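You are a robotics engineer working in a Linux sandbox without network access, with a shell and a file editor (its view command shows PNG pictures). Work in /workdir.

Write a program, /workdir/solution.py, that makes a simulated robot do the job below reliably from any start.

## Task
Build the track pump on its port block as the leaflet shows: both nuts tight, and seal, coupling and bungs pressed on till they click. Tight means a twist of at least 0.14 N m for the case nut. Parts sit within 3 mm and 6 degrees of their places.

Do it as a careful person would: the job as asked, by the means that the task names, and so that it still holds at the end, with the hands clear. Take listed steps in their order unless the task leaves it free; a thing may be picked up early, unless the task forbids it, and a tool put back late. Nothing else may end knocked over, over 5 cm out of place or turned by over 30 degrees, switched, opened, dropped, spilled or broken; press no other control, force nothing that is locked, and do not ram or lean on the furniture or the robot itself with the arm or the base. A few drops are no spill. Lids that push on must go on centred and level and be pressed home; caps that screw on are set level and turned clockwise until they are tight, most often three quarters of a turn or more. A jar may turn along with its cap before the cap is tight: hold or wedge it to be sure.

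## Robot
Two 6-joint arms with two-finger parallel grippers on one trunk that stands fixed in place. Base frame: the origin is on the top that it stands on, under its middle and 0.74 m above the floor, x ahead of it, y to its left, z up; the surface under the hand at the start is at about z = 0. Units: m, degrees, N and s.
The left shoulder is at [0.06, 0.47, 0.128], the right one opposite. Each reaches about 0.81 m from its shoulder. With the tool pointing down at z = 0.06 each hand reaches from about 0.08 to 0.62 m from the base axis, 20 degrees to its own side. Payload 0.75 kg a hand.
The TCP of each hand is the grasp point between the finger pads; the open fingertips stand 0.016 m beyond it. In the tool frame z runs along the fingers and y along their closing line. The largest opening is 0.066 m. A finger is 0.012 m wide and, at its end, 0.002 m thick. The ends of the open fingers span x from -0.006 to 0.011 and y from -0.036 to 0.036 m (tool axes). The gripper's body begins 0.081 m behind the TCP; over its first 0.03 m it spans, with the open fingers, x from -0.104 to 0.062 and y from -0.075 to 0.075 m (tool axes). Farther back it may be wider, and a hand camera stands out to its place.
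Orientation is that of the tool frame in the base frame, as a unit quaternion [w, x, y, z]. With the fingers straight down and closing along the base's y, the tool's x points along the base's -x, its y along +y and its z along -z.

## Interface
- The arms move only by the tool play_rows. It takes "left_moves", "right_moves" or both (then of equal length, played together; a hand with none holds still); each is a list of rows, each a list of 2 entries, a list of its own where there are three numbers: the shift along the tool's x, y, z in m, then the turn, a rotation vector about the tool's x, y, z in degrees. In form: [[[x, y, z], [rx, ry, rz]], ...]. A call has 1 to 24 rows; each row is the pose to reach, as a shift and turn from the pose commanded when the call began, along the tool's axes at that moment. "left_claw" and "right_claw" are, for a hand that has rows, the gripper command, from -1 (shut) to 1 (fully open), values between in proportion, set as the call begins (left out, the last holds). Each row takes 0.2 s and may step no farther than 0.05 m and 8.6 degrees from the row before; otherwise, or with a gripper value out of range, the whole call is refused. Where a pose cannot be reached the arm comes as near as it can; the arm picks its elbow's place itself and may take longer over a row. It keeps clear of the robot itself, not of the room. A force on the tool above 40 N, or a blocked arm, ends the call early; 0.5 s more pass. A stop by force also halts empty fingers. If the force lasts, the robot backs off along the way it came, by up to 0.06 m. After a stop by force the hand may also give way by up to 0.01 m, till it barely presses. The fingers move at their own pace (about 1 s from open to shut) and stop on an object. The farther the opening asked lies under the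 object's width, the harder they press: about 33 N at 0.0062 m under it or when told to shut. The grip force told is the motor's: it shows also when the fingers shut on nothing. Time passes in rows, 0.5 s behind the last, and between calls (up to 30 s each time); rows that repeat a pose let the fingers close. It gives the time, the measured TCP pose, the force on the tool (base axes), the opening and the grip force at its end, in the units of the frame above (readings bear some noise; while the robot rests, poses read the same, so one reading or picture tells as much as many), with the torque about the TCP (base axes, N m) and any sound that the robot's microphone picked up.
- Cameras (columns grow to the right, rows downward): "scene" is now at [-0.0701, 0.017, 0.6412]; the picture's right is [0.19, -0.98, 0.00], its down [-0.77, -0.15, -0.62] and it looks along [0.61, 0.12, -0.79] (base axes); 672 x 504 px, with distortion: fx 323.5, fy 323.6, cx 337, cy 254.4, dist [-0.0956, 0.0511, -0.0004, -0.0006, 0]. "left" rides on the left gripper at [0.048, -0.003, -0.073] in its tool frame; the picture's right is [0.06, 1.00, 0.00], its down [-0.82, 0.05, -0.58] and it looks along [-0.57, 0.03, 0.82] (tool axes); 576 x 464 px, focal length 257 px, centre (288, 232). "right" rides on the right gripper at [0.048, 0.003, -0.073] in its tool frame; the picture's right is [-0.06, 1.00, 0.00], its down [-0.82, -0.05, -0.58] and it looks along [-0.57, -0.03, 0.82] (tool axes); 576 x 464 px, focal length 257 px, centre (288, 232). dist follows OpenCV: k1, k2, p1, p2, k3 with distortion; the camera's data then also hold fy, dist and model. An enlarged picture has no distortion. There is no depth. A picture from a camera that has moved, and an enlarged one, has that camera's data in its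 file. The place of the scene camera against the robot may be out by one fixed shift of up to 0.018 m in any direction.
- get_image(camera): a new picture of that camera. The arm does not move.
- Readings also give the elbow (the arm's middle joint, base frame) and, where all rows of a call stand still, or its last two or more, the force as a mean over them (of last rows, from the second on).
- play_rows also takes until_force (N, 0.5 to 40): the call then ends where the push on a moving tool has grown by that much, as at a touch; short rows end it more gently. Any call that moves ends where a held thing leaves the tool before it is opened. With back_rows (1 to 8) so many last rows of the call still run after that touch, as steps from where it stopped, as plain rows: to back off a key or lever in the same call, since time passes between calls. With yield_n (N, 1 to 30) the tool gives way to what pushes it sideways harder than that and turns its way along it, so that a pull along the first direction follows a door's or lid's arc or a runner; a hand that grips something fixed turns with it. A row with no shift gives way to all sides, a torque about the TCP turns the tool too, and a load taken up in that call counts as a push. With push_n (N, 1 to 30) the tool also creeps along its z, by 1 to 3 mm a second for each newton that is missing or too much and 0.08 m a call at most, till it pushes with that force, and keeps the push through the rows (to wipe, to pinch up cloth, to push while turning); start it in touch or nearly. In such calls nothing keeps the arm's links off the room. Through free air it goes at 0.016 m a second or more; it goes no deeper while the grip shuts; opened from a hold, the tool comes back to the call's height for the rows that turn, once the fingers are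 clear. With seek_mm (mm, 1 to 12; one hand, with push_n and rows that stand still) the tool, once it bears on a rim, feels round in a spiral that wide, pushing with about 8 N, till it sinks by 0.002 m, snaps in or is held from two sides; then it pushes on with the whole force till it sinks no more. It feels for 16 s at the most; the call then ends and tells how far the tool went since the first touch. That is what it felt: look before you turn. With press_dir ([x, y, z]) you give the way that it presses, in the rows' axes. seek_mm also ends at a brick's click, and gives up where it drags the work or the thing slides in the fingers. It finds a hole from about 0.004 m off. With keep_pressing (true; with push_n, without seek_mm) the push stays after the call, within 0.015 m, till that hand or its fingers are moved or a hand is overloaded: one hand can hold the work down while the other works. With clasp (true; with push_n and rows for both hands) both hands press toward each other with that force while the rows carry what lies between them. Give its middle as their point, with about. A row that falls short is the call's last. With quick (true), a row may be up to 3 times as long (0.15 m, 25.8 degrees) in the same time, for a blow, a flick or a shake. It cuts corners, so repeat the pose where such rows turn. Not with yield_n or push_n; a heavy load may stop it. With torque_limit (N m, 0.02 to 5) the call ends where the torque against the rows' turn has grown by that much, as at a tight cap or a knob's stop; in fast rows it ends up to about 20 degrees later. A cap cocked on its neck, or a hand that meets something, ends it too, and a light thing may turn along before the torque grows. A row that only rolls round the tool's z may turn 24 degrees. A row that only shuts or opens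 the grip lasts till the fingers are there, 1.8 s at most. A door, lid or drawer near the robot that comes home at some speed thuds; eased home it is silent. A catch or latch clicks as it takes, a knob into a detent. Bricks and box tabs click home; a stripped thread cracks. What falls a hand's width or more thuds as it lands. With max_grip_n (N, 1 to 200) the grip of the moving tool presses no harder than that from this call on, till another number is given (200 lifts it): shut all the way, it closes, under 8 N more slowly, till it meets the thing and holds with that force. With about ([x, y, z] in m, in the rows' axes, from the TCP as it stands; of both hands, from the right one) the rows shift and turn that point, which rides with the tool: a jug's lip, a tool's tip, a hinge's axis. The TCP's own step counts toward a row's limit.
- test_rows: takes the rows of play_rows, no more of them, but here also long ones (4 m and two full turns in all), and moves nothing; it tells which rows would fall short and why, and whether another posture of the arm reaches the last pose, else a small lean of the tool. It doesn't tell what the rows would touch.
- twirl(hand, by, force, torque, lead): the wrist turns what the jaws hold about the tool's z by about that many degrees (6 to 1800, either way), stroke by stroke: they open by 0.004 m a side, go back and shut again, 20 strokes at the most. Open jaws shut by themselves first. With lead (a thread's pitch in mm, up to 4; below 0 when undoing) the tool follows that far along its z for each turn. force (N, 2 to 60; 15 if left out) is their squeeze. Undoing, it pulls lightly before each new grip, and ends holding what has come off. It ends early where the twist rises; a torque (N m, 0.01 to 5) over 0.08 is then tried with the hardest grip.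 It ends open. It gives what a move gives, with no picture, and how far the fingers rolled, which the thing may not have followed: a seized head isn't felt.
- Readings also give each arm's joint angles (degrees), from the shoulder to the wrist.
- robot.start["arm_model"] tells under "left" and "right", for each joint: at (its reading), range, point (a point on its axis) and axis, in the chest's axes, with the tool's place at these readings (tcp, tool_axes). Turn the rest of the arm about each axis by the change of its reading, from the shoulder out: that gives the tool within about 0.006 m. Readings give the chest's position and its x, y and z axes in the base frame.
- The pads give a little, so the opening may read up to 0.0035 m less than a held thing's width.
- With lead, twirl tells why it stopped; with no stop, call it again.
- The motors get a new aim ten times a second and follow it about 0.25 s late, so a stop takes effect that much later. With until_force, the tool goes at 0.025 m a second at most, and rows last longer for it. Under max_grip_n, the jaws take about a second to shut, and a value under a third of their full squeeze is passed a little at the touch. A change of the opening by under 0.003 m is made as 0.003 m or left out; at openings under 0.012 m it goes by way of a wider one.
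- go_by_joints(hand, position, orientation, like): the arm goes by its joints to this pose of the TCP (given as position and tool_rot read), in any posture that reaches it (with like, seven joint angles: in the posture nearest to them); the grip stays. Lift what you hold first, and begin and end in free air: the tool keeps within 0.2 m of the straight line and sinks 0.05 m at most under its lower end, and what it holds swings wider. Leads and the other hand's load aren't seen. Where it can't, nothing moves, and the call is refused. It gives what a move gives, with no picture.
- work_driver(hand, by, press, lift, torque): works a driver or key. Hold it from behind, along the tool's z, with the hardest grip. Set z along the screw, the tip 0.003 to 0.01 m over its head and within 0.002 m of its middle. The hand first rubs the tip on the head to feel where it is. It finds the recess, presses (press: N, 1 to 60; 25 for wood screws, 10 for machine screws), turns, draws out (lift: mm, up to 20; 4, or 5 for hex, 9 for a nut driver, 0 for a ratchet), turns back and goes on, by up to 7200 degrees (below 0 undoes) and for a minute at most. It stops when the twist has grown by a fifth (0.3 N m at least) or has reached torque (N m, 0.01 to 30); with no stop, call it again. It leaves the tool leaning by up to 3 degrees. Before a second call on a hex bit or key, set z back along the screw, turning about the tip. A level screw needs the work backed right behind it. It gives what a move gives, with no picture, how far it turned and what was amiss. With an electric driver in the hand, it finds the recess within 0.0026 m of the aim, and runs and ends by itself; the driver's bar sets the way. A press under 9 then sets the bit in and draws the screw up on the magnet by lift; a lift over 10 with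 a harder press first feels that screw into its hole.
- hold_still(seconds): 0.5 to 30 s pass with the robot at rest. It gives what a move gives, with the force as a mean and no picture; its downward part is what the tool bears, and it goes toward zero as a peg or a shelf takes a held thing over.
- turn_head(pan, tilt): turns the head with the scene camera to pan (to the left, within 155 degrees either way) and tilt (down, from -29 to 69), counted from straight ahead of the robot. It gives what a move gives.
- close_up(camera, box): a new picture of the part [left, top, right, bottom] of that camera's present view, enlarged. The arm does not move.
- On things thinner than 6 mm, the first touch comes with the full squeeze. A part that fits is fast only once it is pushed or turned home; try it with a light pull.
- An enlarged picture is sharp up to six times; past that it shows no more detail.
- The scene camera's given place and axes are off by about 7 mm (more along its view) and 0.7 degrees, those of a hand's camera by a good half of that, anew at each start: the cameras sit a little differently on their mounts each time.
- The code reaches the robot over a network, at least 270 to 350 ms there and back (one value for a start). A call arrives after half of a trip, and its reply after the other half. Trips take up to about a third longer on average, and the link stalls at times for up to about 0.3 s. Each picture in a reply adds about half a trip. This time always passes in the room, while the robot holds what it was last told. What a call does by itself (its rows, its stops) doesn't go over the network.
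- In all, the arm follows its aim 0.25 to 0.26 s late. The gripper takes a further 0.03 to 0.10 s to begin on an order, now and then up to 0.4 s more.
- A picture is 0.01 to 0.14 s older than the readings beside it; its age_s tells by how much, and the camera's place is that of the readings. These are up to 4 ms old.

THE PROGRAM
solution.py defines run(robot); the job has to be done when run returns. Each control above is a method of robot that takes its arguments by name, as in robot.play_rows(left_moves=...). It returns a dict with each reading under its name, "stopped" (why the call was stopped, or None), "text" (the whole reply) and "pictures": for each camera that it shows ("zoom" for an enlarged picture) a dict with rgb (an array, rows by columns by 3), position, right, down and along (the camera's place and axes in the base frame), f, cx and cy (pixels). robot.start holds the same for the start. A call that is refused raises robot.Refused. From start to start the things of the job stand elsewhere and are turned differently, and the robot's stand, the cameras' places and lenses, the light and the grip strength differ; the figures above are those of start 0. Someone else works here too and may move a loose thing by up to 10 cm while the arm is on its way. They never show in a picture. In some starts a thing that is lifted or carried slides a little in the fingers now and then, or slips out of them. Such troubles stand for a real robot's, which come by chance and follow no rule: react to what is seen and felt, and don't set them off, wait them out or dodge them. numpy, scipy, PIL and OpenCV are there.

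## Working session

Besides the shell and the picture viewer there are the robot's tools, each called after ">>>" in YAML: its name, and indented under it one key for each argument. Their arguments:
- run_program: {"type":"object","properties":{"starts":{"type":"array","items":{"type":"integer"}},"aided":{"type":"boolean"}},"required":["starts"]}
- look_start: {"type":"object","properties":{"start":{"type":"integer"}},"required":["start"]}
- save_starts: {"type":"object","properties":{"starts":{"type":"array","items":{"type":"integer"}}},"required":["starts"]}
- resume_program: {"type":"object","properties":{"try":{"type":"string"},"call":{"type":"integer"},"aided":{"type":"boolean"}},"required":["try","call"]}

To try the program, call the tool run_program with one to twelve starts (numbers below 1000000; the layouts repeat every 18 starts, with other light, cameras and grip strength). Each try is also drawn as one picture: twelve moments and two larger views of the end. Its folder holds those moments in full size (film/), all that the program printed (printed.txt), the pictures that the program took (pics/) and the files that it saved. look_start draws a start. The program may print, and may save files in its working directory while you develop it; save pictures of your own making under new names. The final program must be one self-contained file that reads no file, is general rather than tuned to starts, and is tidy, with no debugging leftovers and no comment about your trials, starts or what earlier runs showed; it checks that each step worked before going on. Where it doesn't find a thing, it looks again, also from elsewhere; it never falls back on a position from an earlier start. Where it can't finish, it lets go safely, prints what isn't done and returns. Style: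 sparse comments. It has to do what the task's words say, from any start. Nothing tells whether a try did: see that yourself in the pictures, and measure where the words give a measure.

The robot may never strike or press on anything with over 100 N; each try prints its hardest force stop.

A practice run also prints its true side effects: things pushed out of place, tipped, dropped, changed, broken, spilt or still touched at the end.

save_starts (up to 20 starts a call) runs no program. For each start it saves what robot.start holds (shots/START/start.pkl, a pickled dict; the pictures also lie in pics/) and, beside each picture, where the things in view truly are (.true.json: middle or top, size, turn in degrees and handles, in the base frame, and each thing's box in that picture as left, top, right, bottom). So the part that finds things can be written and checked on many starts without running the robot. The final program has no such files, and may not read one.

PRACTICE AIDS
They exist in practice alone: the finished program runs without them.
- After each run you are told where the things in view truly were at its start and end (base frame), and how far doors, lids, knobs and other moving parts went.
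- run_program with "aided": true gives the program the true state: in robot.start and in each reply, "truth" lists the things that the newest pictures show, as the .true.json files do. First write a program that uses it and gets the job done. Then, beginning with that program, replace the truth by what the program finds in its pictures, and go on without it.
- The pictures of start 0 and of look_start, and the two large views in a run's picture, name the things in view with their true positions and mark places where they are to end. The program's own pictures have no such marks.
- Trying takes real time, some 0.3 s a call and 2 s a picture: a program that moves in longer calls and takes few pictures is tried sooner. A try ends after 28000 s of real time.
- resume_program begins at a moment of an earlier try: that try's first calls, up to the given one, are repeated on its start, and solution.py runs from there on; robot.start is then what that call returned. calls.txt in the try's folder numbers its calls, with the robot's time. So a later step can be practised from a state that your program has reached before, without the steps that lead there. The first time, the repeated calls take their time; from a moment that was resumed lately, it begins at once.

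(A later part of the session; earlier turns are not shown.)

```bash
cd /workdir && cat src/k_pump.py src/z_run.py exp/common.py exp/full.py
```

```text
# ---------------------------------------------------------------- building the pump

# Heights of a part's foot: at home, at its lowest in the fingers, at the first touch. Forces: to try the entry, at most.
# Last, the opening with which the fingertips press on its top.
Seating = collections.namedtuple("Seating", "home held entry probe most opening")
SEATINGS = {
    PLATE: Seating(30, 34.5, 36.8, 0, 8, 40),
    BARREL: Seating(36, 36, 36.8, 0, 8, 50),
    PISTON: Seating(44, 56, 78, 12, 28, 0),
    SHAFT: Seating(14, 14, 78, 4, 16, 0),
    BEARING: Seating(86, 86, 157, 4, 12, 36),
    CASE: Seating(30, 30, 157, 0, 12, 34),
    NUT: Seating(111, 118, 118.7, 0, 0, None),
    SEAL: Seating(126, 131, 157, 4, 32, 20),
    COUPLING: Seating(141, 141, 157, 8, 32, 22),
    BUNG: Seating(19, 19, 28, 8, 32, 0),
}
KEYED, CLICKING = (CASE, COUPLING), (SEAL, COUPLING, BUNG)
# Shifts and turns to try where a part does not go in.
NUDGES = [(0, 0, 0), (0, 0, 0), (1.5, 0, 2), (-1.5, 0, -2), (0, 1.5, -2), (0, -1.5, 2), (0, 0, 4), (0, 0, -4),
          (2, 2, 0), (-2, -2, 0), (-2, 2, 0), (2, -2, 0)]
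TIGHT = 0.25


class Pump(Workplace):
    def __init__(self, robot):
        super().__init__(robot)
        self.built = {}

    def steps(self):
        """The leaflet's steps: the part, and its place in the frame of the thing that it goes by."""
        yield PLATE, self.block, pose()
        yield BARREL, self.block, pose()
        for bore in BORES:
            yield PISTON, self.built[BARREL], pose(bore)
        yield SHAFT, self.built[BARREL], pose()
        yield BEARING, self.built[BARREL], pose()
        yield CASE, self.block, pose(R=rot_z(90))
        for stud in self.studs:
            yield NUT, stud, pose()
        yield SEAL, self.built[CASE], pose()
        yield COUPLING, self.block, pose(R=rot_z(-90))
        for port in PORTS:
            yield BUNG, self.block, pose(port)

    def build(self):
        self.prepare()
        for shape, base, place in self.steps():
            self.fit(shape, base, place)

    def fit(self, shape, base, place):
        for attempts_left in range(5, -1, -1):
            try:
                arm, home = self.bring(shape, base, place)
                self.finish(arm, shape, home)
                return
            except Trouble:
                if not attempts_left:
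                    raise
                self.let_go()
                self.survey()

    def fetch(self, shape, goal):
        """Picks up a part in a grasp that suits the goal; returns the goal as that grasp turns it."""
        seating = SEATINGS[shape]
        arms, leans = self.arms, LEANS
        if shape is NUT:
            needs = {arm: self.screwing_lean(arm, goal[:3, 3]) for arm in arms}
            arms, leans = [arm for arm in arms if needs[arm] == min(needs.values())], (0, 4, 7, 10)
        for _ in range(3):
            parts = [part for part in self.loose if part.shape is shape]
            if not parts:
                raise Trouble("the %s is not in sight" % shape.name)
            best = Plan(np.inf)
            for part in parts:
                if tilt_of(part.pose) < 45:
                    best = plan_grasp(part, goal, seating.entry + 22 - goal[2, 3], arms, leans, self.obstacles(part),
                                      shape in KEYED, best)
            if best.cost < 40:
                self.pick(best)
                return best.goal
            self.hand_on(parts[0], sorted(arms, key=lambda arm: norm(goal[:3, 3] - SHOULDER[arm.side])))
        raise Trouble("no grasp suits the %s" % shape.name)

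    def bring(self, shape, base, place):
        """Takes a part to its place, as far as the fingers can hold it; returns the arm and the part's home."""
        seating = SEATINGS[shape]
        goal = self.fetch(shape, at_height(base.pose @ place, seating.held))
        hold = self.hold
        self.travel(hold.arm, hold.tool_for(at_height(goal, seating.entry + 22)))
        hold.check()
        hold.look()
        seen = self.locate(hold.arm, base, 2)
        home = goal
        if seen.support > 0.5 and seen.count > 20 and norm(seen.pose[:2, 3] - base.place[:2]) < 3.5:
            goal = at_height(pose(apply(seen.pose @ inverse(base.pose), goal[:3, 3]), goal[:3, :3]), seating.held)
            if shape is PISTON:
                base.pose = pose(base.place, rot_z(bearing(seen.pose[:3, 0])))
                home = pose(apply(base.pose, place[:3, 3]))
        hold.arm.clicked = False
        self.insert(goal)
        if shape is not NUT:
            self.release()
        return hold.arm, at_height(home, seating.home)

    def insert(self, goal):
        hold, seating = self.hold, SEATINGS[self.hold.shape]
        height = seating.entry
        for x, y, turn in NUDGES:
            aim = goal @ pose([x, y, 0], rot_z(turn * (hold.shape in KEYED)))
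            hold.settle(at_height(aim, height + 3))
            if seating.entry - seating.held < 5:
                hold.arm.press(hold.tool_for(raised(aim, -2)), hold.grip[:3, 3], 0 if hold.shape is NUT else 2)
                return
            if hold.lower(at_height(aim, min(seating.entry, height + 3) - 5.5), seating.probe) < 2.2 or height < seating.entry - 3:
                to_click = hold.shape in CLICKING and seating.held == seating.home
                if hold.lower(aim, seating.most, to_click) < 2.5 or hold.arm.clicked:
                    return
            height = min(hold.thing.place[2], seating.entry)
        raise Trouble("the %s does not go in" % hold.shape.name)

    def finish(self, arm, shape, home):
        seating, part = SEATINGS[shape], Thing(shape, home)
        if shape is NUT:
            self.screw(arm, home)
        elif seating.held > seating.home or shape in CLICKING and not arm.clicked:
            self.press_home(arm, part)
        if shape is PISTON:
            self.built[BARREL].shape = FILLED_BARREL[8 - self.wanted[PISTON]]
        else:
            seen = self.locate(arm, part, 3)
            if seen.support < 0.3 or norm(seen.pose[:2, 3] - part.place[:2]) > 3:
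                raise Trouble("the %s does not sit in its place" % shape.name)
            if shape is BARREL:
                part.pose = pose(part.place, rot_z(bearing(seen.pose[:3, 0])))
            self.built[shape] = part
            self.fixed.append(part)
        self.wanted[shape] -= 1

    def press_home(self, arm, part):
        """Presses on a part's top with the fingertips, and feels whether it has come down to its place."""
        seating, tip = SEATINGS[part.shape], lowest_tip(arm.tool)
        tool = pose(part.top, arm.tool[:3, :3]) @ pose(-tip)
        arm.set_opening(seating.opening, 4)
        arm.settle(raised(tool, seating.held - seating.home + 4), tip)
        arm.lower(tool, tip, seating.most, part.shape in CLICKING)
        if part.shape not in CLICKING:
            arm.press(raised(tool, -1), tip, seating.most / 2)
        left = arm.miss(tool, tip)[2]
        arm.ease_off()
        arm.slide(raised(tool, 20))
        if abs(left) > 2.5 or part.shape in CLICKING and not arm.clicked:
            raise Trouble("the %s is not home" % part.shape.name)

    def screwing_pose(self, arm, spot, lean, roll=0.0):
        """The fingertips' middle is at the spot, and the last joint at the given roll."""
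        tool = pose(spot, hand_turn(bearing(spot - SHOULDER[arm.side]), lean)) @ pose(-UP * 16)
        joints = arm.calibration.joints(tool)
        return tool if joints is None else tool @ pose(R=rot_z(roll - joints[5]))

    def screwing_lean(self, arm, spot):
        for lean in range(30):
            joints = arm.calibration.joints(raised(self.screwing_pose(arm, spot, lean), 8))
            if joint_margin(joints) > 7:
                return lean
        return 30

    def screw(self, arm, home):
        """Turns the nut down, stroke by stroke, till two grips in a row find it tight."""
        lean, turned, tight_grips = self.screwing_lean(arm, home[:3, 3]), 0.0, 0
        if angle_between(self.hold.grip[:3, 2], -UP) > 3:
            self.hold = None
            arm.set_opening(24)
        while tight_grips < 2:
            if turned > 3300:
                raise Trouble("the nut does not come tight")
            if self.hold is None:
                back = 60 * min((arm.joints[5] + 160) // 60, 5 if not tight_grips else 2)
                spot = raised(home, max(0.0, 5.0 - turned / 300))[:3, 3]
                tool = self.screwing_pose(arm, spot, lean, arm.joints[5] - back)
                arm.roll(-back)
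                arm.settle(tool, UP * 16, 0.9)
                if turned > 1600:
                    arm.press(raised(tool, -1), UP * 16, 1)
                arm.set_opening(0, 4)
                if not 10 < arm.opening < 16:
                    raise Trouble("the nut is not on its stud")
            self.hold, start = None, arm.joints[5]
            while arm.joints[5] < 152 and arm.opening > 10:
                near = turned + arm.joints[5] - start > 1750 or arm.stopped
                step = 1750 - turned - arm.joints[5] + start + 24 if not near else 24 if arm.twist < 0.09 else 9
                arm.roll(min(step, 160 - arm.joints[5]), torque_limit=0.3)
                if arm.twist > TIGHT:
                    break
            tight_grips = tight_grips + 1 if arm.twist > TIGHT else 0
            turned += max(arm.joints[5] - start, 20)
            arm.set_opening(24)
        arm.slide(raised(self.screwing_pose(arm, home[:3, 3], lean + 3, arm.joints[5]), 16))

    def let_go(self):
        """Sets down what is held, and lifts the hands clear."""
        if self.hold and not self.hold.lost:
            hold = self.hold
            try:
                if norm(hold.thing.place[:2] - self.block.place[:2]) < 80:
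                    hold.arm.slide(raised(hold.arm.tool, max(SEATINGS[hold.shape].entry + 15 - hold.thing.place[2], 0)))
                part = hold.thing
                spot = self.free_places(part, [hold.arm])[0][:3, 3]
                turn = bearing(spot - SHOULDER[hold.arm.side]) - bearing(part.place - SHOULDER[hold.arm.side])
                self.set_down(pose(spot, rot_z(turn) @ rot_onto(part.pose[:3, 2], UP) @ part.pose[:3, :3]))
            except Trouble:
                pass
        self.hold = None
        for arm in self.arms:
            arm.load = 0
            arm.set_opening(min(arm.opening + 7, FULL_OPENING))


def run(robot):
    pump = Pump(robot)
    try:
        pump.build()
    except (Trouble, robot.Refused) as trouble:
        print("Stopped:", trouble)
        print("Not done:", ", ".join("%d x %s" % (count, shape.name) for shape, count in pump.wanted.items() if count))
        pump.let_go()
    pump.park(*pump.arms)
NAME={PLATE:'plate',BARREL:'barrel',PISTON:'piston',SHAFT:'shaft',BEARING:'bearing',CASE:'case',SEAL:'seal',COUPLING:'coupling',NUT:'nut',BUNG:'bung'}
def short(shape): return shape.name.split()[-1]
def tr(shape,near):
    T=true_of({'shaft':'pump shaft','seal':'shaft seal','case':'pump case'}.get(short(shape),short(shape)),near-SHIFT)
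    return 'true %s z%s yaw%d tilt%d'%(T[0][0]+SHIFT[:2]-near[:2],T[0][1],T[0][2],T[0][3]) if T and norm(T[0][0]-near[:2])<150 else ''
SHIFT=np.zeros(3)
def safe(f,/,*a,**k):
    try: return f(*a,**k) if f else None
    except Exception as e: LINES.append('logging failed: %r'%e)
def wrap_method(cls,name,after=None,before=None):
    f=getattr(cls,name)
    def g(self,*a,**k):
        x=safe(before,self,*a,**k)
        r=f(self,*a,**k)
        safe(after,self,r,x,*a,**k)
        return r
    setattr(cls,name,g)
_T=Trouble.__init__
def _t(self,*a): _T(self,*a);say('TROUBLE',*a)
Trouble.__init__=_t
def _stock(self,r,x,finder): say('stock',' '.join('%s%s(%d,%d)'%(short(t.shape)[:3],'L'*(tilt_of(t.pose)>45),*t.place[:2]) for t in self.loose[x:]),'missing',{short(k):v for k,v in self.missing().items()})
wrap_method(Workplace,'take_stock',_stock,lambda s,f:len(s.loose))
def _block(self,r,x):
    say('block',self.block.place,'%.2f'%bearing(self.block.pose[:3,0]))
    SHIFT[:2]=self.block.place[:2]-np.round(self.block.place[:2]/50)*50
wrap_method(Workplace,'find_block',_block)
wrap_method(Workplace,'calibrate',lambda s,r,x,arm:say('cal',arm.side,len(arm.calibration.sightings),arm.calibration.errors.round(1),np.array([small_twist(b@arm.calibration.camera(q)@T) for q,T,b,w in arm.calibration.sightings]).std(0)))
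wrap_method(Calibration,'add_touch',before=lambda s,q,p,h:say('touch %.1f'%(apply(s.tool(q),p)[2]-h)))
wrap_method(Workplace,'locate',lambda s,f,x,arm,t,*a:say('  locate',short(t.shape),f.count,'%.2f'%f.support,f.pose[:3,3]-t.place,'yaw %.1f'%wrap(bearing(f.pose[:3,1])-bearing(t.pose[:3,1])),tr(t.shape,f.pose[:3,3])))
wrap_method(Workplace,'pick',before=lambda s,p:say('PICK',short(p.part.shape),p.part.place,p.arm.side,'lean %d cost %.1f'%(round(angle_between(p.grip[:3,2],-UP)),p.cost),p.opening))
wrap_method(Hold,'look',lambda s,f,x:say('  in hand %.1f'%s.arm.opening,f.count,'%.2f'%f.support,small_twist(s.grip@inverse(x))[[1]],s.grip[:3,3]-x[:3,3],tr(s.shape,s.thing.place),'z %.1f'%s.thing.place[2]),lambda s:s.grip)
wrap_method(Hold,'settle',lambda s,f,x,T:say('  settled in',REC.n-x,s.thing.place-T[:3,3]),lambda s,T:REC.n)
wrap_method(Arm,'lower',lambda s,r,x,tool,point,*a,**k:say('  lower to %.1f in'%apply(tool,point)[2],REC.n-x,s.miss(tool,point),'fz',REC.log[-1][3].get(s.side+'_ft_force',[0]*3)[2],'w %.1f'%s.opening,'CLICK'*s.clicked),lambda s,*a,**k:REC.n)
TW=[]
wrap_method(Arm,'roll',lambda s,r,x,by,**k:TW.append('%d:%d'%(round(by),round(s.twist*100))) if by>0 else (say('  stroke',' '.join(TW),'w %.1f'%s.opening),TW.clear()))
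wrap_method(Pump,'screw',lambda s,r,x,*a:(say('  stroke',' '.join(TW)),TW.clear()))
def _fitted(self,r,x,shape,base,place):
    self.done=getattr(self,'done',0)+1;checkpoint(self,'%d'%self.done)
wrap_method(Pump,"fit",_fitted)
wrap_method(Workplace,'prepare',lambda s,r,x:checkpoint(s,'0'))
_init=Pump.__init__
def resume(job):
    SHIFT[:2]=job.block.place[:2]-np.round(job.block.place[:2]/50)*50
    steps=Pump.steps;n=getattr(job,'done',0)
    Pump.steps=lambda s:itertools.islice(steps(s),n,UNTIL);Pump.prepare=lambda s:None
    Pump.__new__=lambda c,r:job;Pump.__init__=lambda s,r:None
UNTIL=None
def experiment(robot,job):
    if job: resume(job)
    final_run(robot);say('END cpu %.0f'%time.process_time())
```

```bash
cd /workdir && cat src/b_solids.py src/c_shapes.py
```

```text
# ---------------------------------------------------------------- solids and their edges

def grid(*ranges):
    return np.array(list(itertools.product(*ranges)), float)


def spokes(count, first=0.0):
    angles = np.radians(first) + np.arange(count) * 2 * np.pi / count
    return np.c_[np.cos(angles), np.sin(angles), np.zeros(count)]


class Solid:
    """A convex body."""

    def __init__(self, *point_sets):
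        points = np.vstack(point_sets)
        hull = ConvexHull(points)
        self.corners, self.faces = points[hull.vertices], points[hull.simplices]
        self.planes = np.unique(hull.equations.round(4), axis=0)
        self.low, self.high = points.min(0), points.max(0)

    def gaps(self, points):
        return (points @ self.planes[:, :3].T + self.planes[:, 3]).max(1)

    def gap(self, points, limit):
        near = points[np.all((points > self.low - limit) & (points < self.high + limit), axis=1)]
        return min(self.gaps(near).min(), limit) if len(near) else limit

    def hides(self, points, eye, margin):
        height = points @ self.planes[:, :3].T + self.planes[:, 3] - margin
        slope = (eye - points) @ self.planes[:, :3].T + 1e-9
        enter = np.where(slope < 0, -height / slope, 0).max(1)
        leave = np.where(slope > 0, -height / slope, 1).min(1)
        return enter < leave

    def skin(self, spacing):
        points = []
        for a, b, c in self.faces:
            count = int(max(norm(b - a), norm(c - a), norm(c - b)) / spacing * 1.5) + 1
            shares = grid(range(count + 1), range(count + 1))
            points.append(a + shares[shares.sum(1) <= count] @ [b - a, c - a] / count)
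        points = np.vstack([self.corners] + points)
        keep = np.unique(np.round(points / spacing), axis=0, return_index=True)[1]
        return np.vstack([self.corners, points[keep]])


def box(x, y, z):
    return Solid(grid(x, y, z))


def drum(radius, bottom, top, x=0.0, y=0.0):
    return Solid(*[spokes(20) * radius + [x, y, z] for z in (bottom, top)])


# The change of colour on crossing an edge along its normal.
ANY = np.zeros(3)
LIGHTER = np.ones(3) / 3
DARKER = -LIGHTER
OFF_BRASS = np.array([-0.7, -0.1, 0.5])
OFF_RED = np.array([-0.6, 0.5, 0.1])


def edge(points, tangents, normals, change):
    """One row for each sample: point, tangent, normal, change of colour."""
    return np.hstack([np.broadcast_to(part, points.shape) for part in (points, tangents, normals, change)])


def circle(radius, z, change, x=0.0, y=0.0):
    out = spokes(int(np.clip(radius * 4, 20, 64)))
    return edge(out * radius + [x, y, z], np.cross(UP, out), out, change)


def line(start, end, normal, change):
    start, end = np.array(start, float), np.array(end, float)
    count = int(np.clip(norm(end - start) / 1.5, 4, 24))
    shares = (np.arange(count) + 0.5)[:, None] / count
    return edge(start + shares * (end - start), unit(end - start), normal, change)


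def outline(corners, change):
    """The edges of a level polygon whose corners run anticlockwise."""
    return np.vstack([line(a + (b - a) * 0.1, b + (a - b) * 0.1, unit(np.cross(b - a, UP)), change)
                      for a, b in zip(corners, np.roll(corners, -1, axis=0))])


def flanks(eye, radius, bottom, top, change, x=0.0, y=0.0):
    """The two lines that bound an upright cylinder as seen from the eye."""
    sight = np.array([eye[0] - x, eye[1] - y, 0.0])
    if norm(sight) < radius * 1.2:
        return np.zeros((0, 12))
    turn = np.degrees(np.arccos(radius / norm(sight)))
    outs = [rot_z(way * turn) @ unit(sight) for way in (1, -1)]
    return np.vstack([line(out * radius + [x, y, bottom], out * radius + [x, y, top], out, change) for out in outs])


def facing(edges, eye):
    level = (eye - edges[:, :3]) * [1, 1, 0]
    return (level * edges[:, 6:9]).sum(1) / np.linalg.norm(eye - edges[:, :3], axis=1)


def near_side(edges, eye):
    return edges[facing(edges, eye) > 0.02]


def far_side(edges, eye):
    return edges[facing(edges, eye) < -0.02]


class Thing:
    """A shape at a place."""

    def __init__(self, shape, T):
        self.shape, self.pose = shape, T

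    @property
    def place(self):
        return self.pose[:3, 3]

    @property
    def top(self):
        return apply(self.pose, UP * self.shape.height)

    @property
    def corners(self):
        return apply(self.pose, np.vstack([solid.corners for solid in self.shape.solids]))

    def hides(self, points, eye, margin):
        back = inverse(self.pose)
        points, eye = apply(back, points), apply(back, eye)
        return np.any([solid.hides(points, eye, margin) for solid in self.shape.solids], axis=0)

    def gap(self, points, limit):
        points = apply(inverse(self.pose), points)
        return min(solid.gap(points, limit) for solid in self.shape.solids)


class Shape:
    """Solids with an origin at the middle of their foot; period is the turn after which they look the same."""

    def __init__(self, name, solids, edges=None, period=0.0):
        self.name, self.solids, self.edges, self.period = name, solids, edges, period
        self.height = max(solid.high[2] for solid in solids)
        self.radius = max(np.linalg.norm(solid.corners[:, :2], axis=1).max() for solid in solids)
        self.extent = np.hypot(self.radius, self.height)

    def exposes(self, points, eye):
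        """Which of its own points are in sight; the rims of holes lie a little inside the solids."""
        margins = [np.clip(solid.gaps(points) - 0.3, -1.9, -0.45)[:, None] for solid in self.solids]
        return ~np.any([solid.hides(points, eye, margin) for solid, margin in zip(self.solids, margins)], axis=0)

    def skin(self):
        return np.vstack([solid.skin(5.0) for solid in self.solids])


# ---------------------------------------------------------------- the parts and fixtures

BLOCK_TOP, RING_TOP, STUD_TOP = 28.0, 36.8, 118.0
STUDS = [np.array([0.0, way * 53.9, 0.0]) for way in (1, -1)]
PORTS = [np.array([-55.9, way * 44.0, BLOCK_TOP]) for way in (1, -1)]


def block_edges(eye):
    top = outline(np.array([[-75.8, -72, BLOCK_TOP], [46, -72, BLOCK_TOP], [46, 72, BLOCK_TOP], [-75.8, 72, BLOCK_TOP]]), ANY)
    base = np.array([[-50.2, -100.2, 0], [50.2, -100.2, 0], [50.2, 100.2, 0], [-50.2, 100.2, 0]])
    edges = [far_side(top, eye), far_side(outline(base + UP * 5, LIGHTER), eye), near_side(outline(base, LIGHTER), eye),
             circle(7.8, BLOCK_TOP, LIGHTER), circle(32.1, RING_TOP, DARKER), circle(29.4, RING_TOP, LIGHTER)]
    edges += [circle(8.2, BLOCK_TOP, LIGHTER, x, y) for x, y, _ in PORTS]
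    edges += [near_side(circle(8.1, 7.4, DARKER, x, y), eye) for x, y in grid((-36, 36), (-88, 88))]
    for x, y, _ in STUDS:
        edges += [flanks(eye, 4.08, STUD_TOP - 13, STUD_TOP - 3, DARKER, x, y),
                  far_side(circle(3.3, STUD_TOP, DARKER, x, y), eye)]
    return np.vstack(edges)


BLOCK = Shape("port block", [box((-75.8, 46), (-72, 72), (0, BLOCK_TOP)), box((-50.2, 50.2), (-100.2, 100.2), (0, 5))]
              + [drum(4.08, 0, STUD_TOP - 7, x, y) for x, y, _ in STUDS], block_edges, 360)

BORES = spokes(7) * 19.3
JAWS = [rot_z(turn) for turn in (0, 120, 240)]
SQUARE = np.array([[-1.0, -1, 0], [1, -1, 0], [1, 1, 0], [-1, 1, 0]])
FLANGE_TOP = 81.0


def plate_edges(eye):
    return np.vstack([circle(16.8, 6, DARKER), circle(21.75, 6, LIGHTER), far_side(circle(28.7, 5.7, OFF_BRASS), eye),
                      near_side(circle(7.9, 5, LIGHTER), eye)])


def barrel_edges(eye, filled=0):
    edges = [circle(28.5, 42, DARKER), circle(7.85, 41.3, LIGHTER)]
    edges += [circle(6.2, 41.3, LIGHTER, x, y) for x, y, _ in BORES[filled:]]
    for x, y, _ in BORES[:filled]:
        edges += [circle(4.5, 50, DARKER, x, y), far_side(circle(6, 48.5, OFF_BRASS, x, y), eye)]
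    return np.vstack(edges)


def piston_edges(eye):
    return np.vstack([circle(4.5, 42, DARKER), far_side(circle(6, 40.5, OFF_BRASS), eye), flanks(eye, 6, 34.5, 40, OFF_BRASS),
                      near_side(circle(6, 40.5, DARKER), eye), near_side(circle(6, 34, OFF_BRASS), eye),
                      flanks(eye, 6, 3, 32, ANY), near_side(circle(6, 1.5, ANY), eye)])


def shaft_edges(eye):
    return np.vstack([circle(6, 143, ANY), circle(7.5, 141.5, DARKER), flanks(eye, 7.5, 70, 138, ANY),
                      flanks(eye, 7.5, 3, 70, ANY)])


def bearing_edges(eye):
    return np.vstack([far_side(circle(28, 11.5, ANY), eye), near_side(circle(27.5, 12, DARKER), eye),
                      near_side(circle(28, 0.5, ANY), eye), flanks(eye, 28, 0.5, 11.5, ANY),
                      near_side(circle(7.8, 11, LIGHTER), eye), far_side(circle(9, 12, LIGHTER), eye)])


def case_edges(eye):
    edges = [circle(20.6, 101, DARKER), circle(15.1, 99.8, LIGHTER)]
    for way in (1, -1):
        tip = circle(13, FLANGE_TOP, DARKER, way * 54)
        edges += [circle(4.5, FLANGE_TOP, LIGHTER, way * 54), tip[tip[:, 6] * way > 0.45]]
        for side in (1, -1):
            out = np.array([way * 0.444, side * 0.896, 0])
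            edges.append(line(out * 37 + UP * FLANGE_TOP, out * 13 + [way * 54, 0, FLANGE_TOP], out, DARKER))
    return np.vstack(edges)


def stud_edges(eye):
    return np.vstack([circle(3.3, 7, DARKER), flanks(eye, 4.08, 1, 6, ANY)])


def nut_edges(eye):
    return np.vstack([outline(spokes(6, 30) * 7.5 + UP * 6, DARKER), circle(4.3, 6, LIGHTER)])


def seal_edges(eye):
    return np.vstack([far_side(circle(15, 10.6, OFF_RED), eye), near_side(circle(14.6, 11, DARKER), eye),
                      near_side(circle(7.6, 10.6, LIGHTER), eye), far_side(circle(8.0, 11, LIGHTER), eye),
                      flanks(eye, 15, 0.5, 10.5, OFF_RED), near_side(circle(15, 0.4, OFF_RED), eye)])


def coupling_edges(eye):
    edges = [far_side(circle(16.9, 19.4, LIGHTER), eye), near_side(circle(16.6, 19.8, DARKER), eye),
             flanks(eye, 16.9, 1, 18, ANY), near_side(circle(16.9, 0, LIGHTER), eye)]
    for jaw in JAWS:
        edges.append(near_side(outline((SQUARE * [3.7, 4.1, 0] + [11.2, 0, 28.7]) @ jaw.T, DARKER), eye))
        edges.append(far_side(outline((SQUARE * [3.9, 4.3, 0] + [11.2, 0, 28.5]) @ jaw.T, ANY), eye))
    return np.vstack(edges)


def bung_edges(eye):
    return np.vstack([circle(10.7, 24, DARKER), far_side(circle(12, 22.7, OFF_RED), eye), flanks(eye, 12, 12, 22, OFF_RED),
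                      near_side(circle(12, 11, OFF_RED), eye)])


PLATE = Shape("valve plate", [drum(29, 0, 6)], plate_edges)
BARREL = Shape("barrel", [drum(29, 0, 42)], barrel_edges, 360 / 7)
FILLED_BARREL = [Shape("barrel", BARREL.solids + [Solid(drum(6, 42, 48.5, x, y).corners, spokes(20) * 4.5 + [x, y, 50])
                                                  for x, y, _ in BORES[:filled]],
                       functools.partial(barrel_edges, filled=filled), 360 / 7) for filled in range(8)]
PISTON = Shape("piston", [Solid(drum(6, 0, 40.5).corners, spokes(20) * 4.5 + UP * 42)], piston_edges)
SHAFT = Shape("shaft", [Solid(drum(7.5, 0, 141.5).corners, spokes(20) * 6 + UP * 143)], shaft_edges)
BEARING = Shape("thrust bearing", [drum(28, 0, 12)], bearing_edges)
CASE = Shape("case", [drum(37, 0, FLANGE_TOP), drum(21, 0, 101), Solid(*[
    drum(radius, 71, FLANGE_TOP, x).corners for radius, x in ((13, -54), (37, 0), (13, 54))])], case_edges, 180)
STUD_END = Shape("stud", [Solid(drum(4.08, 0, 6.2).corners, spokes(20) * 3.3 + UP * 7)], stud_edges)
NUT = Shape("nut", [Solid(spokes(6, 30) * 7.5, spokes(6, 30) * 7.5 + UP * 6)], nut_edges, 60)
SEAL = Shape("seal", [drum(15, 0, 11)], seal_edges)
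COUPLING = Shape("coupling", [drum(17, 0, 20)] + [Solid(box((7.3, 15.1), (-4.3, 4.3), (20, 29)).corners @ jaw.T) for jaw in JAWS],
                 coupling_edges, 120)
BUNG = Shape("bung", [drum(8, 0, 10), Solid(drum(12, 10, 22.7).corners, spokes(20) * 10.7 + UP * 24)], bung_edges)

PLATE_REST = Shape("plate rest", [box((-37, 37), (-30, 30), (0, 5)), box((-37, 37), (-18, 18), (0, 16))])
SHAFT_STAND = Shape("shaft stand", [drum(28, 0, 40), drum(41, 0, 9)])

# The finger's cross-sections: z, then the ranges of x and of y beyond half the opening.
FINGER = [(17.0, (-2.7, 7.3), (0, 1.8)), (-20, (-20, 19.5), (3.3, 23)), (-28, (-25, 22), (4, 25.5)),
          (-38, (-29, 29), (5, 27.5)), (-75, (-21, 24), (8, 27.5))]
PALM = Shape("palm", [box((-25, 25), (-77, 77), (-95, -74)), box((25, 62), (-13, 13), (-94, -68)),
                      box((-120, -40), (-26, 26), (-136, -88)), box((-40, 30), (-32, 32), (-225, -82))])
FINGERS = [Shape("finger", [Solid(*[grid(x, np.array(y) * way, [z]) for z, x, y in sections])
                            for sections in (FINGER[:3], FINGER[2:])]) for way in (1, -1)]


def fingers_at(tool, opening):
    return [Thing(finger, tool @ pose([0, way * opening / 2, 0])) for finger, way in zip(FINGERS, (1, -1))]


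RACK = Shape("rack", [box((-42, 42), (-86, 86), (0, 22)), box((-42, 42), (-105, 105), (0, 8))])
SPANNER = Shape("spanner", [box((-26, 26), (-56, 56), (0, 18)), box((-14, 14), (-90, 90), (0, 24))])
LEAFLET = Shape("leaflet", [Solid(grid((-3, 250), (-215, 215), [0]), grid((175, 250), (-215, 215), [330]))])
```

```bash
cd /workdir && cat src/d_vision.py src/e_calibration.py src/h_finding.py; cat tools/tr.sh tools/calls.py; ls runs | tail -20
```

```text
# ---------------------------------------------------------------- pictures and edge fitting

class View:
    """A picture without distortion, and the place of its camera."""

    def __init__(self, picture):
        self.rgb = picture["rgb"]
        self.image = cv2.GaussianBlur(self.rgb.astype(np.float32), (0, 0), 0.7)
        self.size = np.array(self.rgb.shape[1::-1])
        self.focal, self.centre = picture["f"], np.array([picture["cx"], picture["cy"]]) - 0.5
        axes = np.array([picture["right"], picture["down"], picture["along"]]).T
        self.told = pose(np.array(picture["position"]) * 1000, Rotation.from_matrix(axes).as_matrix())
        self.pose = self.told
        self.blockers = []
        self.slope_cache = {}

    @property
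    def eye(self):
        return self.pose[:3, 3]

    def project(self, points):
        local = apply(inverse(self.pose), points)
        return local[..., :2] / np.maximum(local[..., 2:], 1.0) * self.focal + self.centre

    def pixels_per_mm(self, point):
        return self.focal / max((point - self.eye) @ self.pose[:3, 2], 1.0)

    def on_level(self, pixel, z):
        ray = self.pose[:3, :3] @ np.r_[(np.asarray(pixel) - self.centre) / self.focal, 1]
        return self.eye + ray * (z - self.eye[2]) / ray[2]

    def shows(self, points, border=4):
        pixels = self.project(points)
        seen = np.all((pixels > border) & (pixels < self.size - 1 - border), axis=-1)
        for blocker in self.blockers:
            seen &= ~blocker.hides(points, self.eye, 1.0)
        return seen

    def colours(self, points):
        return sample(self.image, self.project(points)[None])[0]

    def slopes(self, blur):
        """The picture's gradient, scaled so that all clear edges count about the same."""
        blur = round(max(blur, 0.8), 1)
        if blur not in self.slope_cache:
            smooth = cv2.GaussianBlur(self.image, (0, 0), blur)
            dx, dy = [cv2.Sobel(smooth, cv2.CV_32F, *way) * (blur / 8) for way in ((1, 0), (0, 1))]
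            strength = np.sqrt((dx ** 2 + dy ** 2).mean(2, keepdims=True)) + 1.0 + 0.03 * smooth.mean(2, keepdims=True)
            self.slope_cache[blur] = dx / strength, dy / strength
        return self.slope_cache[blur]


def sample(image, pixels, mode=cv2.INTER_LINEAR):
    pixels = pixels.astype(np.float32)
    return cv2.remap(image, pixels[..., 0], pixels[..., 1], mode, borderMode=cv2.BORDER_REPLICATE)


def edge_response(step, change):
    """How well steps of colour, one row for each edge sample, agree with the expected change."""
    signed = np.einsum("nkc,nc->nk", step, change)
    return np.where(change.any(1)[:, None], signed, np.sqrt((step ** 2).mean(2)) * 0.8)


class Trace:
    """The visible edge samples of a thing in a picture."""

    def __init__(self, view, thing):
        eye = apply(inverse(thing.pose), view.eye)
        edges = thing.shape.edges(eye)
        points = apply(thing.pose, edges[:, :3])
        exposed = thing.shape.exposes(edges[:, :3], eye)
        keep = exposed & view.shows(points)
        self.share = keep.sum() / max(exposed.sum(), 1)
        self.view, self.points, self.change = view, points[keep], edges[keep, 9:]
        self.pixels = view.project(self.points)
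        along, out = [view.project(self.points + edges[keep, k:k + 3] @ thing.pose[:3, :3].T * 0.01) - self.pixels
                      for k in (3, 6)]
        across = np.c_[along[:, 1], -along[:, 0]] / (np.linalg.norm(along, axis=1, keepdims=True) + 1e-12)
        self.normals = across * np.where((across * out).sum(1) < 0, -1, 1)[:, None]

    def motion(self, frame):
        """Pixel shifts of the samples for each of the six small twists in the given frame."""
        moves = [frame @ twist_pose(step) @ inverse(frame) for step in np.eye(6) * 0.01]
        return np.stack([self.view.project(apply(move, self.points)) - self.pixels for move in moves], axis=2) / 0.01

    def scores(self, shifts, blur):
        pixels = self.pixels[:, None] + shifts
        dx, dy = [sample(slope, pixels) for slope in self.view.slopes(blur)]
        step = dx * self.normals[:, None, :1] + dy * self.normals[:, None, 1:]
        return edge_response(step, self.change).sum(0) / (len(pixels) + 5)

    def offsets(self, reach):
        """Distance along each normal to the best edge of the picture, and that edge's strength."""
        steps = np.arange(-reach - 1.5, reach + 1.51, 0.5)
        along = np.c_[-self.normals[:, 1], self.normals[:, 0]]
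        profile = sum(sample(self.view.image, (self.pixels + k * along)[:, None] + self.normals[:, None] * steps[:, None],
                             cv2.INTER_CUBIC) for k in (-1, 0, 1)) / 3
        response, steps = edge_response(profile[:, 3:] - profile[:, :-3], self.change), steps[2:-2] + 0.25
        steps = np.r_[steps[0] - 0.5, steps]
        inner = response[:, 1:-1]
        peaks = (inner >= response[:, 2:]) & (inner > response[:, :-2]) & (inner > 0)
        merit = peaks * np.sqrt(np.abs(inner)) * np.exp(-(steps[1:-1] / reach) ** 2)
        rows, best = np.arange(len(merit)), merit.argmax(1) + 1
        before, peak, after = [response[rows, best + k] for k in (-1, 0, 1)]
        fine = np.clip(0.5 * (before - after) / (before - 2 * peak + after - 1e-9), -1, 1)
        return steps[best] + 0.5 * fine, peak * (merit.max(1) > 0)


def twisted(T, frame, twist):
    return frame @ twist_pose(twist) @ inverse(frame) @ T


def search(view, shape, starts, frame, twists, step):
    """The best of the start poses, each moved by each twist, with its score; step is the twists' spacing."""
    best, best_score = starts[0], -1.0
    for T in starts:
        trace = Trace(view, Thing(shape, T))
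        if len(trace.points) < 8:
            continue
        blur = 0.6 * step * view.pixels_per_mm(trace.points.mean(0))
        motion = trace.motion(frame)
        for part in np.array_split(twists, len(twists) // 4000 + 1):
            scores = trace.scores(np.einsum("nak,mk->nma", motion, part), blur)
            if scores.max() > best_score:
                best, best_score = twisted(T, frame, part[scores.argmax()]), scores.max()
    return best, best_score


class Fit:
    """Pulls a shape onto the edges of a picture; spread tells how far each twist in the frame may be from zero."""

    def __init__(self, view, shape, T, frame, spread, reach, prior=None):
        prior = T if prior is None else prior
        stiffness = np.diag(1 / np.asarray(spread, float) ** 2)
        self.pose, self.support, self.count, self.share, self.information = T, 0.0, 0, 0.0, np.zeros((6, 6))
        for reach in np.maximum(reach * np.array([1.0, 0.7, 0.45, 0.3, 0.2]), 2.0):
            trace = Trace(view, Thing(shape, self.pose))
            if len(trace.points) < 8:
                return
            offsets, strength = trace.offsets(reach)
            slopes = np.einsum("nak,na->nk", trace.motion(frame), trace.normals)
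            scatter = np.hypot(0.12 * reach + 0.25, 0.15 * view.pixels_per_mm(trace.points.mean(0)))
            trust = np.clip((strength - 3) / 15, 0, 1) / scatter ** 2
            drift, twist = small_twist(inverse(frame) @ self.pose @ inverse(prior) @ frame), np.zeros(6)
            for scale in np.array([1.0, 0.5, 0.3, 0.2, 0.2]) * reach:
                weights = trust / (1 + ((offsets - slopes @ twist) / scale) ** 2) ** 2
                self.information = slopes.T @ (slopes * weights[:, None])
                twist = np.linalg.solve(self.information + stiffness, slopes.T @ (weights * offsets) - stiffness @ drift)
            self.pose = twisted(self.pose, frame, twist)
        self.share, self.count = trace.share, len(offsets)
        matched = (np.abs(offsets - slopes @ twist) < max(scatter, 1.0)) & (strength > 3)
        self.support = float(np.average(matched, weights=np.where(trace.change.any(1), 1.0, 0.4)))


# ---------------------------------------------------------------- calibration on the port block

def span(limit, step):
    count = int(round(limit / step))
    return np.arange(-count, count + 1) * step


def sight_block(view, block, doubt):
    """Fits the block in a picture whose camera may be off by so many degrees."""
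    middle = apply(block, UP * BLOCK_TOP)
    frame = pose(view.eye, rot_onto(UP, unit(middle - view.eye)))
    distance = norm(middle - view.eye)
    step = np.degrees(2.5 / distance)
    twists = grid(span(doubt, step), span(doubt, step), span(doubt * 0.6, 2.0), [0], [0], span(doubt * 1.5, 8.0))
    found, _ = search(view, BLOCK, [block], frame, twists, 2.5)
    reach = 4 * view.pixels_per_mm(middle)
    found = Fit(view, BLOCK, found, block, [5, 5, 5, 20, 20, 20], reach).pose
    return Fit(view, BLOCK, found, block, [5, 5, 5, 20, 20, 20], reach / 2)


class Calibration:
    """The errors of an arm's joint readings (6), of its camera's mount (6) and of its foot's place (2)."""

    SPREAD = np.array([1.5, 0.6, 0.6, 3, 3, 3, 0.4, 0.4, 0.4, 4, 4, 4, 15, 15])
    SCATTER = np.diag([0.06, 0.06, 0.06, 0.2, 0.2, 0.2]) ** 2

    def __init__(self, side):
        self.side, self.sightings, self.touches = side, [], []
        self.adopt(np.zeros(14))

    def adopt(self, errors):
        self.errors, self.offsets, self.foot = errors, errors[:6], np.r_[errors[12:], 0]
        self.mount = CAMERA_MOUNT[self.side] @ twist_pose(errors[6:12])

    def tool(self, joints):
        return shifted(forward(self.side, joints + self.offsets), self.foot)

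    def joints(self, tool):
        joints = solve_joints(self.side, shifted(tool, -self.foot))
        return None if joints is None else joints - self.offsets

    def camera(self, joints):
        return self.tool(joints) @ self.mount

    def add(self, view, fit, block):
        doubt = np.linalg.inv(fit.information + np.eye(6) * 1e-3) + self.SCATTER
        weight = np.linalg.cholesky(np.linalg.inv(doubt)).T
        self.sightings.append((view.joints, inverse(view.pose) @ fit.pose, inverse(block), weight))
        self.solve()

    def add_touch(self, joints, point, height):
        self.touches.append((joints, point, height))
        self.solve()

    def solve(self):
        self.adopt(least_squares(self.misfit, self.errors, loss="soft_l1", f_scale=2.5, xtol=1e-5).x)

    def misfit(self, errors):
        self.adopt(errors)
        terms = [weight @ small_twist(back @ self.camera(joints) @ seen) for joints, seen, back, weight in self.sightings]
        touches = [(apply(self.tool(joints), point)[2] - height) / 0.3 for joints, point, height in self.touches]
        return np.concatenate(terms + [touches, errors / self.SPREAD])


# ---------------------------------------------------------------- finding things

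TABLE = np.array([[-70.0, 800.0], [-700.0, 700.0]])
LEAST_MERIT = 0.12

# Colours against the mat's: least and most brightness, redness, blueness, tolerance.
MAT = (-9, 9, 0, 0, 0.10)
PALE = (-0.05, 9, 0.19, 0.16, 0.12)
DARK = (-9, -0.1, 0.18, 0.19, 0.12)
STEEL = (-9, -0.1, 0.13, 0.08, 0.09)
BLUE = (-9, 0.2, 0.06, 0.23, 0.08)
BRASS = (-9, 9, 0.30, -0.48, 0.26)
BROWN = (-9, 9, 0.66, -0.03, 0.2)
RED = (-9, 9, 1.25, 0.14, 0.5)
WOOD = (-9, 9, 0.37, -0.07, 0.11)


def plan_view(views, area, scale=1.3):
    """Joins pictures from one place into one that looks straight down, with so many pixels to a millimetre."""
    eye, size = views[0].eye, np.int32((area[:, 1] - area[:, 0]) * scale)
    cy, cx = (area[:, 1] - eye[:2]) * scale
    lens = np.array([[0, -1, -(cx - 0.5) / eye[2] / scale], [-1, 0, -(cy - 0.5) / eye[2] / scale], [0, 0, -1 / eye[2] / scale]])
    rgb = np.zeros((*size, 3), np.uint8)
    for view in views:
        rays = view.pose[:3, :3] @ [[1, 0, -view.centre[0]], [0, 1, -view.centre[1]], [0, 0, view.focal]]
        cv2.warpPerspective(view.rgb, lens @ rays, rgb.shape[1::-1], rgb, borderMode=cv2.BORDER_TRANSPARENT)
    return View(dict(rgb=rgb, f=eye[2] * scale, cx=cx, cy=cy, position=eye / 1000, right=[0, -1, 0], down=[-1, 0, 0], along=-UP))


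def tones(image):
    """Brightness, redness and blueness against those of the mat."""
    r, g, b = np.moveaxis(np.log(image + 10), -1, 0)
    tone = np.stack([np.log(image.max(-1) + 10), r - g, b - g], axis=-1)
    some = tone[::4, ::4][image[::4, ::4].any(-1)]
    greyness = some[:, 1:].max(1)
    mat = np.median(some[greyness <= np.percentile(greyness, 20)], axis=0)
    return tone - np.median(some[np.abs(some - mat)[:, 1:].max(1) < 0.09], axis=0)


def likeness(tone, colour):
    least, most, red, blue, tolerance = colour
    near = np.clip(1.5 - np.hypot(tone[..., 1] - red, tone[..., 2] - blue) / tolerance, 0, 1)
    return near * np.clip(np.minimum(tone[..., 0] - least, most - tone[..., 0]) * 5 + 0.5, 0, 1)


def patch(x, y, z):
    return grid(np.arange(x[0], x[1] + 0.1, 1.5), np.arange(y[0], y[1] + 0.1, 1.5), [z])


def ring(inner, outer, z):
    points = grid(span(outer, 0.7), span(outer, 0.7), [z])
    radius = np.hypot(points[:, 0], points[:, 1])
    return points[(radius >= inner) & (radius <= outer)]


def both_sides(points):
    return np.vstack([points, points * [-1, -1, 1]])


def around(places, radius):
    return np.vstack([ring(0, radius, 0) + place for place in places])


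class Stance:
    """A way for a shape to rest; it is known by level patches that have or lack a colour."""

    def __init__(self, shape, has, lacks, turns=(0,), cell=1.0, rest=np.eye(4)):
        self.shape, self.turns, self.cell, self.rest = shape, turns, cell, rest
        self.marks = [(colour, points, True) for colour, points in has] + [(colour, points, False) for colour, points in lacks]


def lying(shape, middle):
    """The pose of a round part on its side, with its top toward x and the given height over the origin."""
    return pose([-middle, 0, shape.radius], rot_y(90))


BLOCK_STANCE = Stance(BLOCK, [(BLUE, np.vstack([patch((-68, -36), (-30, 30), 28), both_sides(patch((14, 38), (40, 66), 28))])),
                              (DARK, both_sides(patch((-24, 24), (84, 96), 5)))],
                      [(BLUE, np.vstack([patch((54, 70), (-66, 66), 28), patch((-112, -96), (-66, 66), 28)]))], range(0, 360, 4), 3)
FIXTURES = [
    Stance(LEAFLET, [(PALE, patch((0, 6), (-195, 195), 5)), (MAT, patch((-14, -7), (-195, 195), 0))],
           [(PALE, np.vstack([patch((0, 12), y, 5) for y in ((-235, -215), (215, 235))]))], range(0, 360, 2), 4),
    Stance(RACK, [(PALE, patch((-41, 41), (-85, 85), 22)), (PALE, both_sides(patch((-38, 38), (90, 100), 5)))],
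           [(PALE, both_sides(patch((47, 56), (-100, 100), 11))), (PALE, both_sides(patch((-40, 40), (106, 114), 3)))], range(0, 180, 3), 2),
    Stance(SPANNER, [(WOOD, both_sides(patch((10, 24), (-54, 54), 5)))],
           [(WOOD, both_sides(patch((30, 38), (-54, 54), 3))), (WOOD, patch((-3, 3), (-70, 70), 20))], range(0, 180, 6), 2),
    Stance(PLATE_REST, [(WOOD, np.vstack([both_sides(patch((25, 35), (-28, 28), 5))]))],
           [(WOOD, both_sides(patch((-35, 35), (34, 42), 3))), (MAT, patch((-35, 35), (-28, 28), 5))], range(0, 180, 10), 2),
]
STANCES = [
    Stance(CASE, [(PALE, ring(16, 20, 101)), (PALE, both_sides(patch((36, 47), (-13, 13), 81))), (PALE, both_sides(patch((60, 64), (-5, 5), 81)))],
           [(PALE, around([[54, 0, 81], [-54, 0, 81], [0, 0, 95]], 3))], range(0, 180, 4), 2),
    Stance(BARREL, [(PALE, np.vstack([ring(9, 12, 42), ring(26, 27.5, 42)]))],
           [(PALE, around(BORES + UP * 42, 4)), (PALE, ring(0, 5, 42))], range(0, 51, 6), 1.5),
    Stance(PLATE, [(BRASS, ring(23, 27, 22)), (BRASS, ring(10, 15, 22))], [(BRASS, ring(33, 37, 20))], rest=pose(UP * 16)),
    Stance(PLATE, [(BRASS, ring(23, 27, 6)), (BRASS, ring(10, 15, 6))], [(BRASS, ring(33, 37, 4)), (WOOD, ring(34, 38, 0))]),
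    Stance(SHAFT, [(PALE, ring(0, 4, 148)), (STEEL, ring(0, 4, 105)), (STEEL, ring(0, 4, 75)), (PALE, ring(12, 18, 40))], [],
           rest=pose(UP * 5)),
    Stance(BEARING, [(DARK, ring(11, 26, 12))], [(DARK, ring(33, 37, 6))], cell=1.5),
    Stance(COUPLING, [(DARK, ring(0, 15, 20)), (DARK, ring(0, 13, 3))], [(DARK, ring(26, 30, 14))], cell=1.5),
    Stance(BUNG, [(RED, ring(0, 10, 24))], [(RED, ring(17, 20, 20))]),
    Stance(SEAL, [(BROWN, ring(9, 14, 11))], [(BROWN, ring(19, 22, 8))]),
    Stance(PISTON, [(BRASS, ring(0, 4, 42))], [(BRASS, ring(10, 12, 39))]),
    Stance(PISTON, [(BRASS, patch((-2, 2), (-4, 4), 9))], [(BRASS, ring(10, 12, 7)), (MAT, patch((-34, -7), (-3, 3), 10))],
           range(0, 360, 10), rest=lying(PISTON, 38)),
    Stance(NUT, [(PALE, ring(4.8, 6.3, 6))], [(PALE, ring(0, 2.5, 6)), (PALE, ring(10.5, 12.5, 4))]),
]


class Finder:
    """Finds things on the table in pictures from one place."""

    def __init__(self, views, area, known):
        self.area, self.view = area, plan_view(views, area)
        self.view.blockers = views[0].blockers + list(known)
        self.tone = tones(self.view.image)
        self.likeness = functools.cache(lambda colour: likeness(self.tone, colour).astype(np.float32))

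    def candidates(self, stance, count):
        """Free places at which the stance's colours match best, with their scores."""
        xs, ys = [np.arange(low, high, stance.cell) for low, high in self.area]
        places = np.stack([*np.meshgrid(xs, ys, indexing="ij"), np.zeros((len(xs), len(ys)))], axis=-1)
        layers = [sample(cv2.GaussianBlur(self.likeness(colour), (0, 0), 0.5 * stance.cell),
                         self.view.project(places + UP * points[0, 2])) for colour, points, _ in stance.marks]
        best, best_turn = np.zeros((2, len(xs), len(ys)), np.float32)
        for turn in stance.turns:
            score = 1.0
            for layer, (_, points, has) in zip(layers, stance.marks):
                cells = np.round((points @ rot_z(turn).T)[:, :2] / stance.cell).astype(int)
                reach = np.abs(cells).max(0)
                kernel = np.zeros(2 * reach + 1, np.float32)
                np.add.at(kernel, tuple((cells + reach).T), 1 / len(cells))
                share = cv2.filter2D(layer, -1, kernel, borderType=cv2.BORDER_CONSTANT)
                score = score * (share if has else 1 - share)
            best, best_turn = np.maximum(best, score), np.where(score > best, turn, best_turn)
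        found = []
        for _ in range(count + 40):
            cell = np.unravel_index(best.argmax(), best.shape)
            if best[cell] < 0.08 or len(found) == count:
                break
            T = pose(places[cell], rot_z(best_turn[cell]))
            in_sight = self.view.shows(apply(T, stance.marks[0][1][::7] + UP * 3)).mean() > 0.4
            if in_sight and self.is_free(Thing(stance.shape, T @ stance.rest)):
                found.append((float(best[cell]), T @ stance.rest))
            cv2.circle(best, (int(cell[1]), int(cell[0])), int(max(stance.shape.radius * 0.8, 9) / stance.cell), 0, -1)
        return found

    def is_free(self, thing):
        """Whether it takes neither the room of a known thing nor, in the picture, the top of one of its kind."""
        skin = apply(thing.pose, thing.shape.skin[::2])
        upper = skin[skin[:, 2] >= skin[:, 2].mean()]
        tops = [self.view.project(other.top) for other in self.view.blockers if other.shape is thing.shape]
        apart = 1.5 * thing.shape.radius * self.view.pixels_per_mm(thing.top)
        return clearance(upper, self.view.blockers, 5) > -3 and all(norm(top - self.view.project(thing.top)) > apart for top in tops)

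    def examine(self, stance, T):
        """How well the edges match near this pose, and where."""
        shape = stance.shape
        frame = pose(apply(T @ inverse(stance.rest), stance.marks[0][1].mean(0)))
        half = shape.period / 2 if len(stance.turns) == 1 else stance.turns.step
        starts = [twisted(T, frame, np.r_[0, 0, turn, 0, 0, 0]) for turn in span(half, min(half / 3, 8) or 1)]
        found, score = search(self.view, shape, starts, frame, grid([0], [0], [0], span(4, 0.8), span(4, 0.8), [0]), 0.8)
        fit = Fit(self.view, shape, found, frame, [0.1, 0.1, 5 if half else 0.01, 3, 3, 0.1], 2.0)
        return score * fit.support, fit.pose

    def fixture(self, stance):
        found = [Thing(stance.shape, T) for _, T in self.candidates(stance, 1)]
        self.view.blockers += found
        return found

    def parts(self, shape, count):
        options = []
        for stance in STANCES:
            if stance.shape is shape:
                for colour_match, T in self.candidates(stance, count + 4):
                    edge_match, T = self.examine(stance, T)
                    options.append((colour_match * edge_match, Thing(shape, T)))
        found = []
        for merit, thing in sorted(options, key=lambda option: -option[0]):
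            if merit > LEAST_MERIT and len(found) < count and self.is_free(thing):
                found.append(thing)
                self.view.blockers.append(thing)
        return found
#!/bin/bash
# tr.sh RUN FROM TO : trace lines between two call numbers
awk -v a=$2 -v b=$3 '{n=substr($1,2)+0; if(n>=a&&n<=b) print}' /workdir/runs/$1*/trace.txt | grep -v checkpoint | sed -E 's/^\[([0-9]+) [0-9]+s\]/\1/; s/ +/ /g; s/\[ /[/g; s/ \]/]/g; s/(\.[0-9])[0-9]+/\1/g' | cut -c1-${4:-170}
exec(open('/workdir/tools/dev.py').read())
run,a,b=rundir(sys.argv[1]),int(sys.argv[2]),int(sys.argv[3])
st=sorted(glob.glob(run+'/state_*.pkl'),key=os.path.getmtime);job=loads(open(st[0] if st else sys.argv[4],'rb').read())[1]
np.set_printoptions(precision=1);aim={}
for n,name,kw,r in pickle.load(open(run+'/log.pkl','rb')):
    for arm in job.arms:
        k=arm.side
        if name=='go_by_joints' and kw['hand']==k:
            w,x,y,z=kw['orientation'];aim[k]=pose(np.array(kw['position'])*1000,Rotation.from_quat([x,y,z,w]).as_matrix())
        if k+'_moves' in kw:
            arm.read(r);sh,w=kw[k+'_moves'][-1]
            if k in aim: aim[k]=aim[k]@pose(np.array(sh)*1000,rot(w))
            q=solve_joints(k,aim[k]) if k in aim else None
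            if a<=n<=b: print(n,k[0],len(kw[k+'_moves']),'tip',apply(arm.tool,FINGERTIP)-job.block.place,'q',arm.joints.round(0).astype(int),'aim-q',q-arm.joints if q is not None else '','F',np.round(r[k+'_ft_force']).astype(int),'w %.1f'%arm.opening,'m %.2f'%arm.twist,(r['stopped'] or '')[:30])
            if r['stopped']: aim[k]=forward(k,arm.joints)
030_start20
030_start21
030_start22
030_start23
030_start24
030_start25
030_start26
030_start27
030_start28
030_start29
031_start20
031_start25
032_start18
032_start20
032_start21
032_start25
033_start18
033_start20
033_start21
033_start25
```

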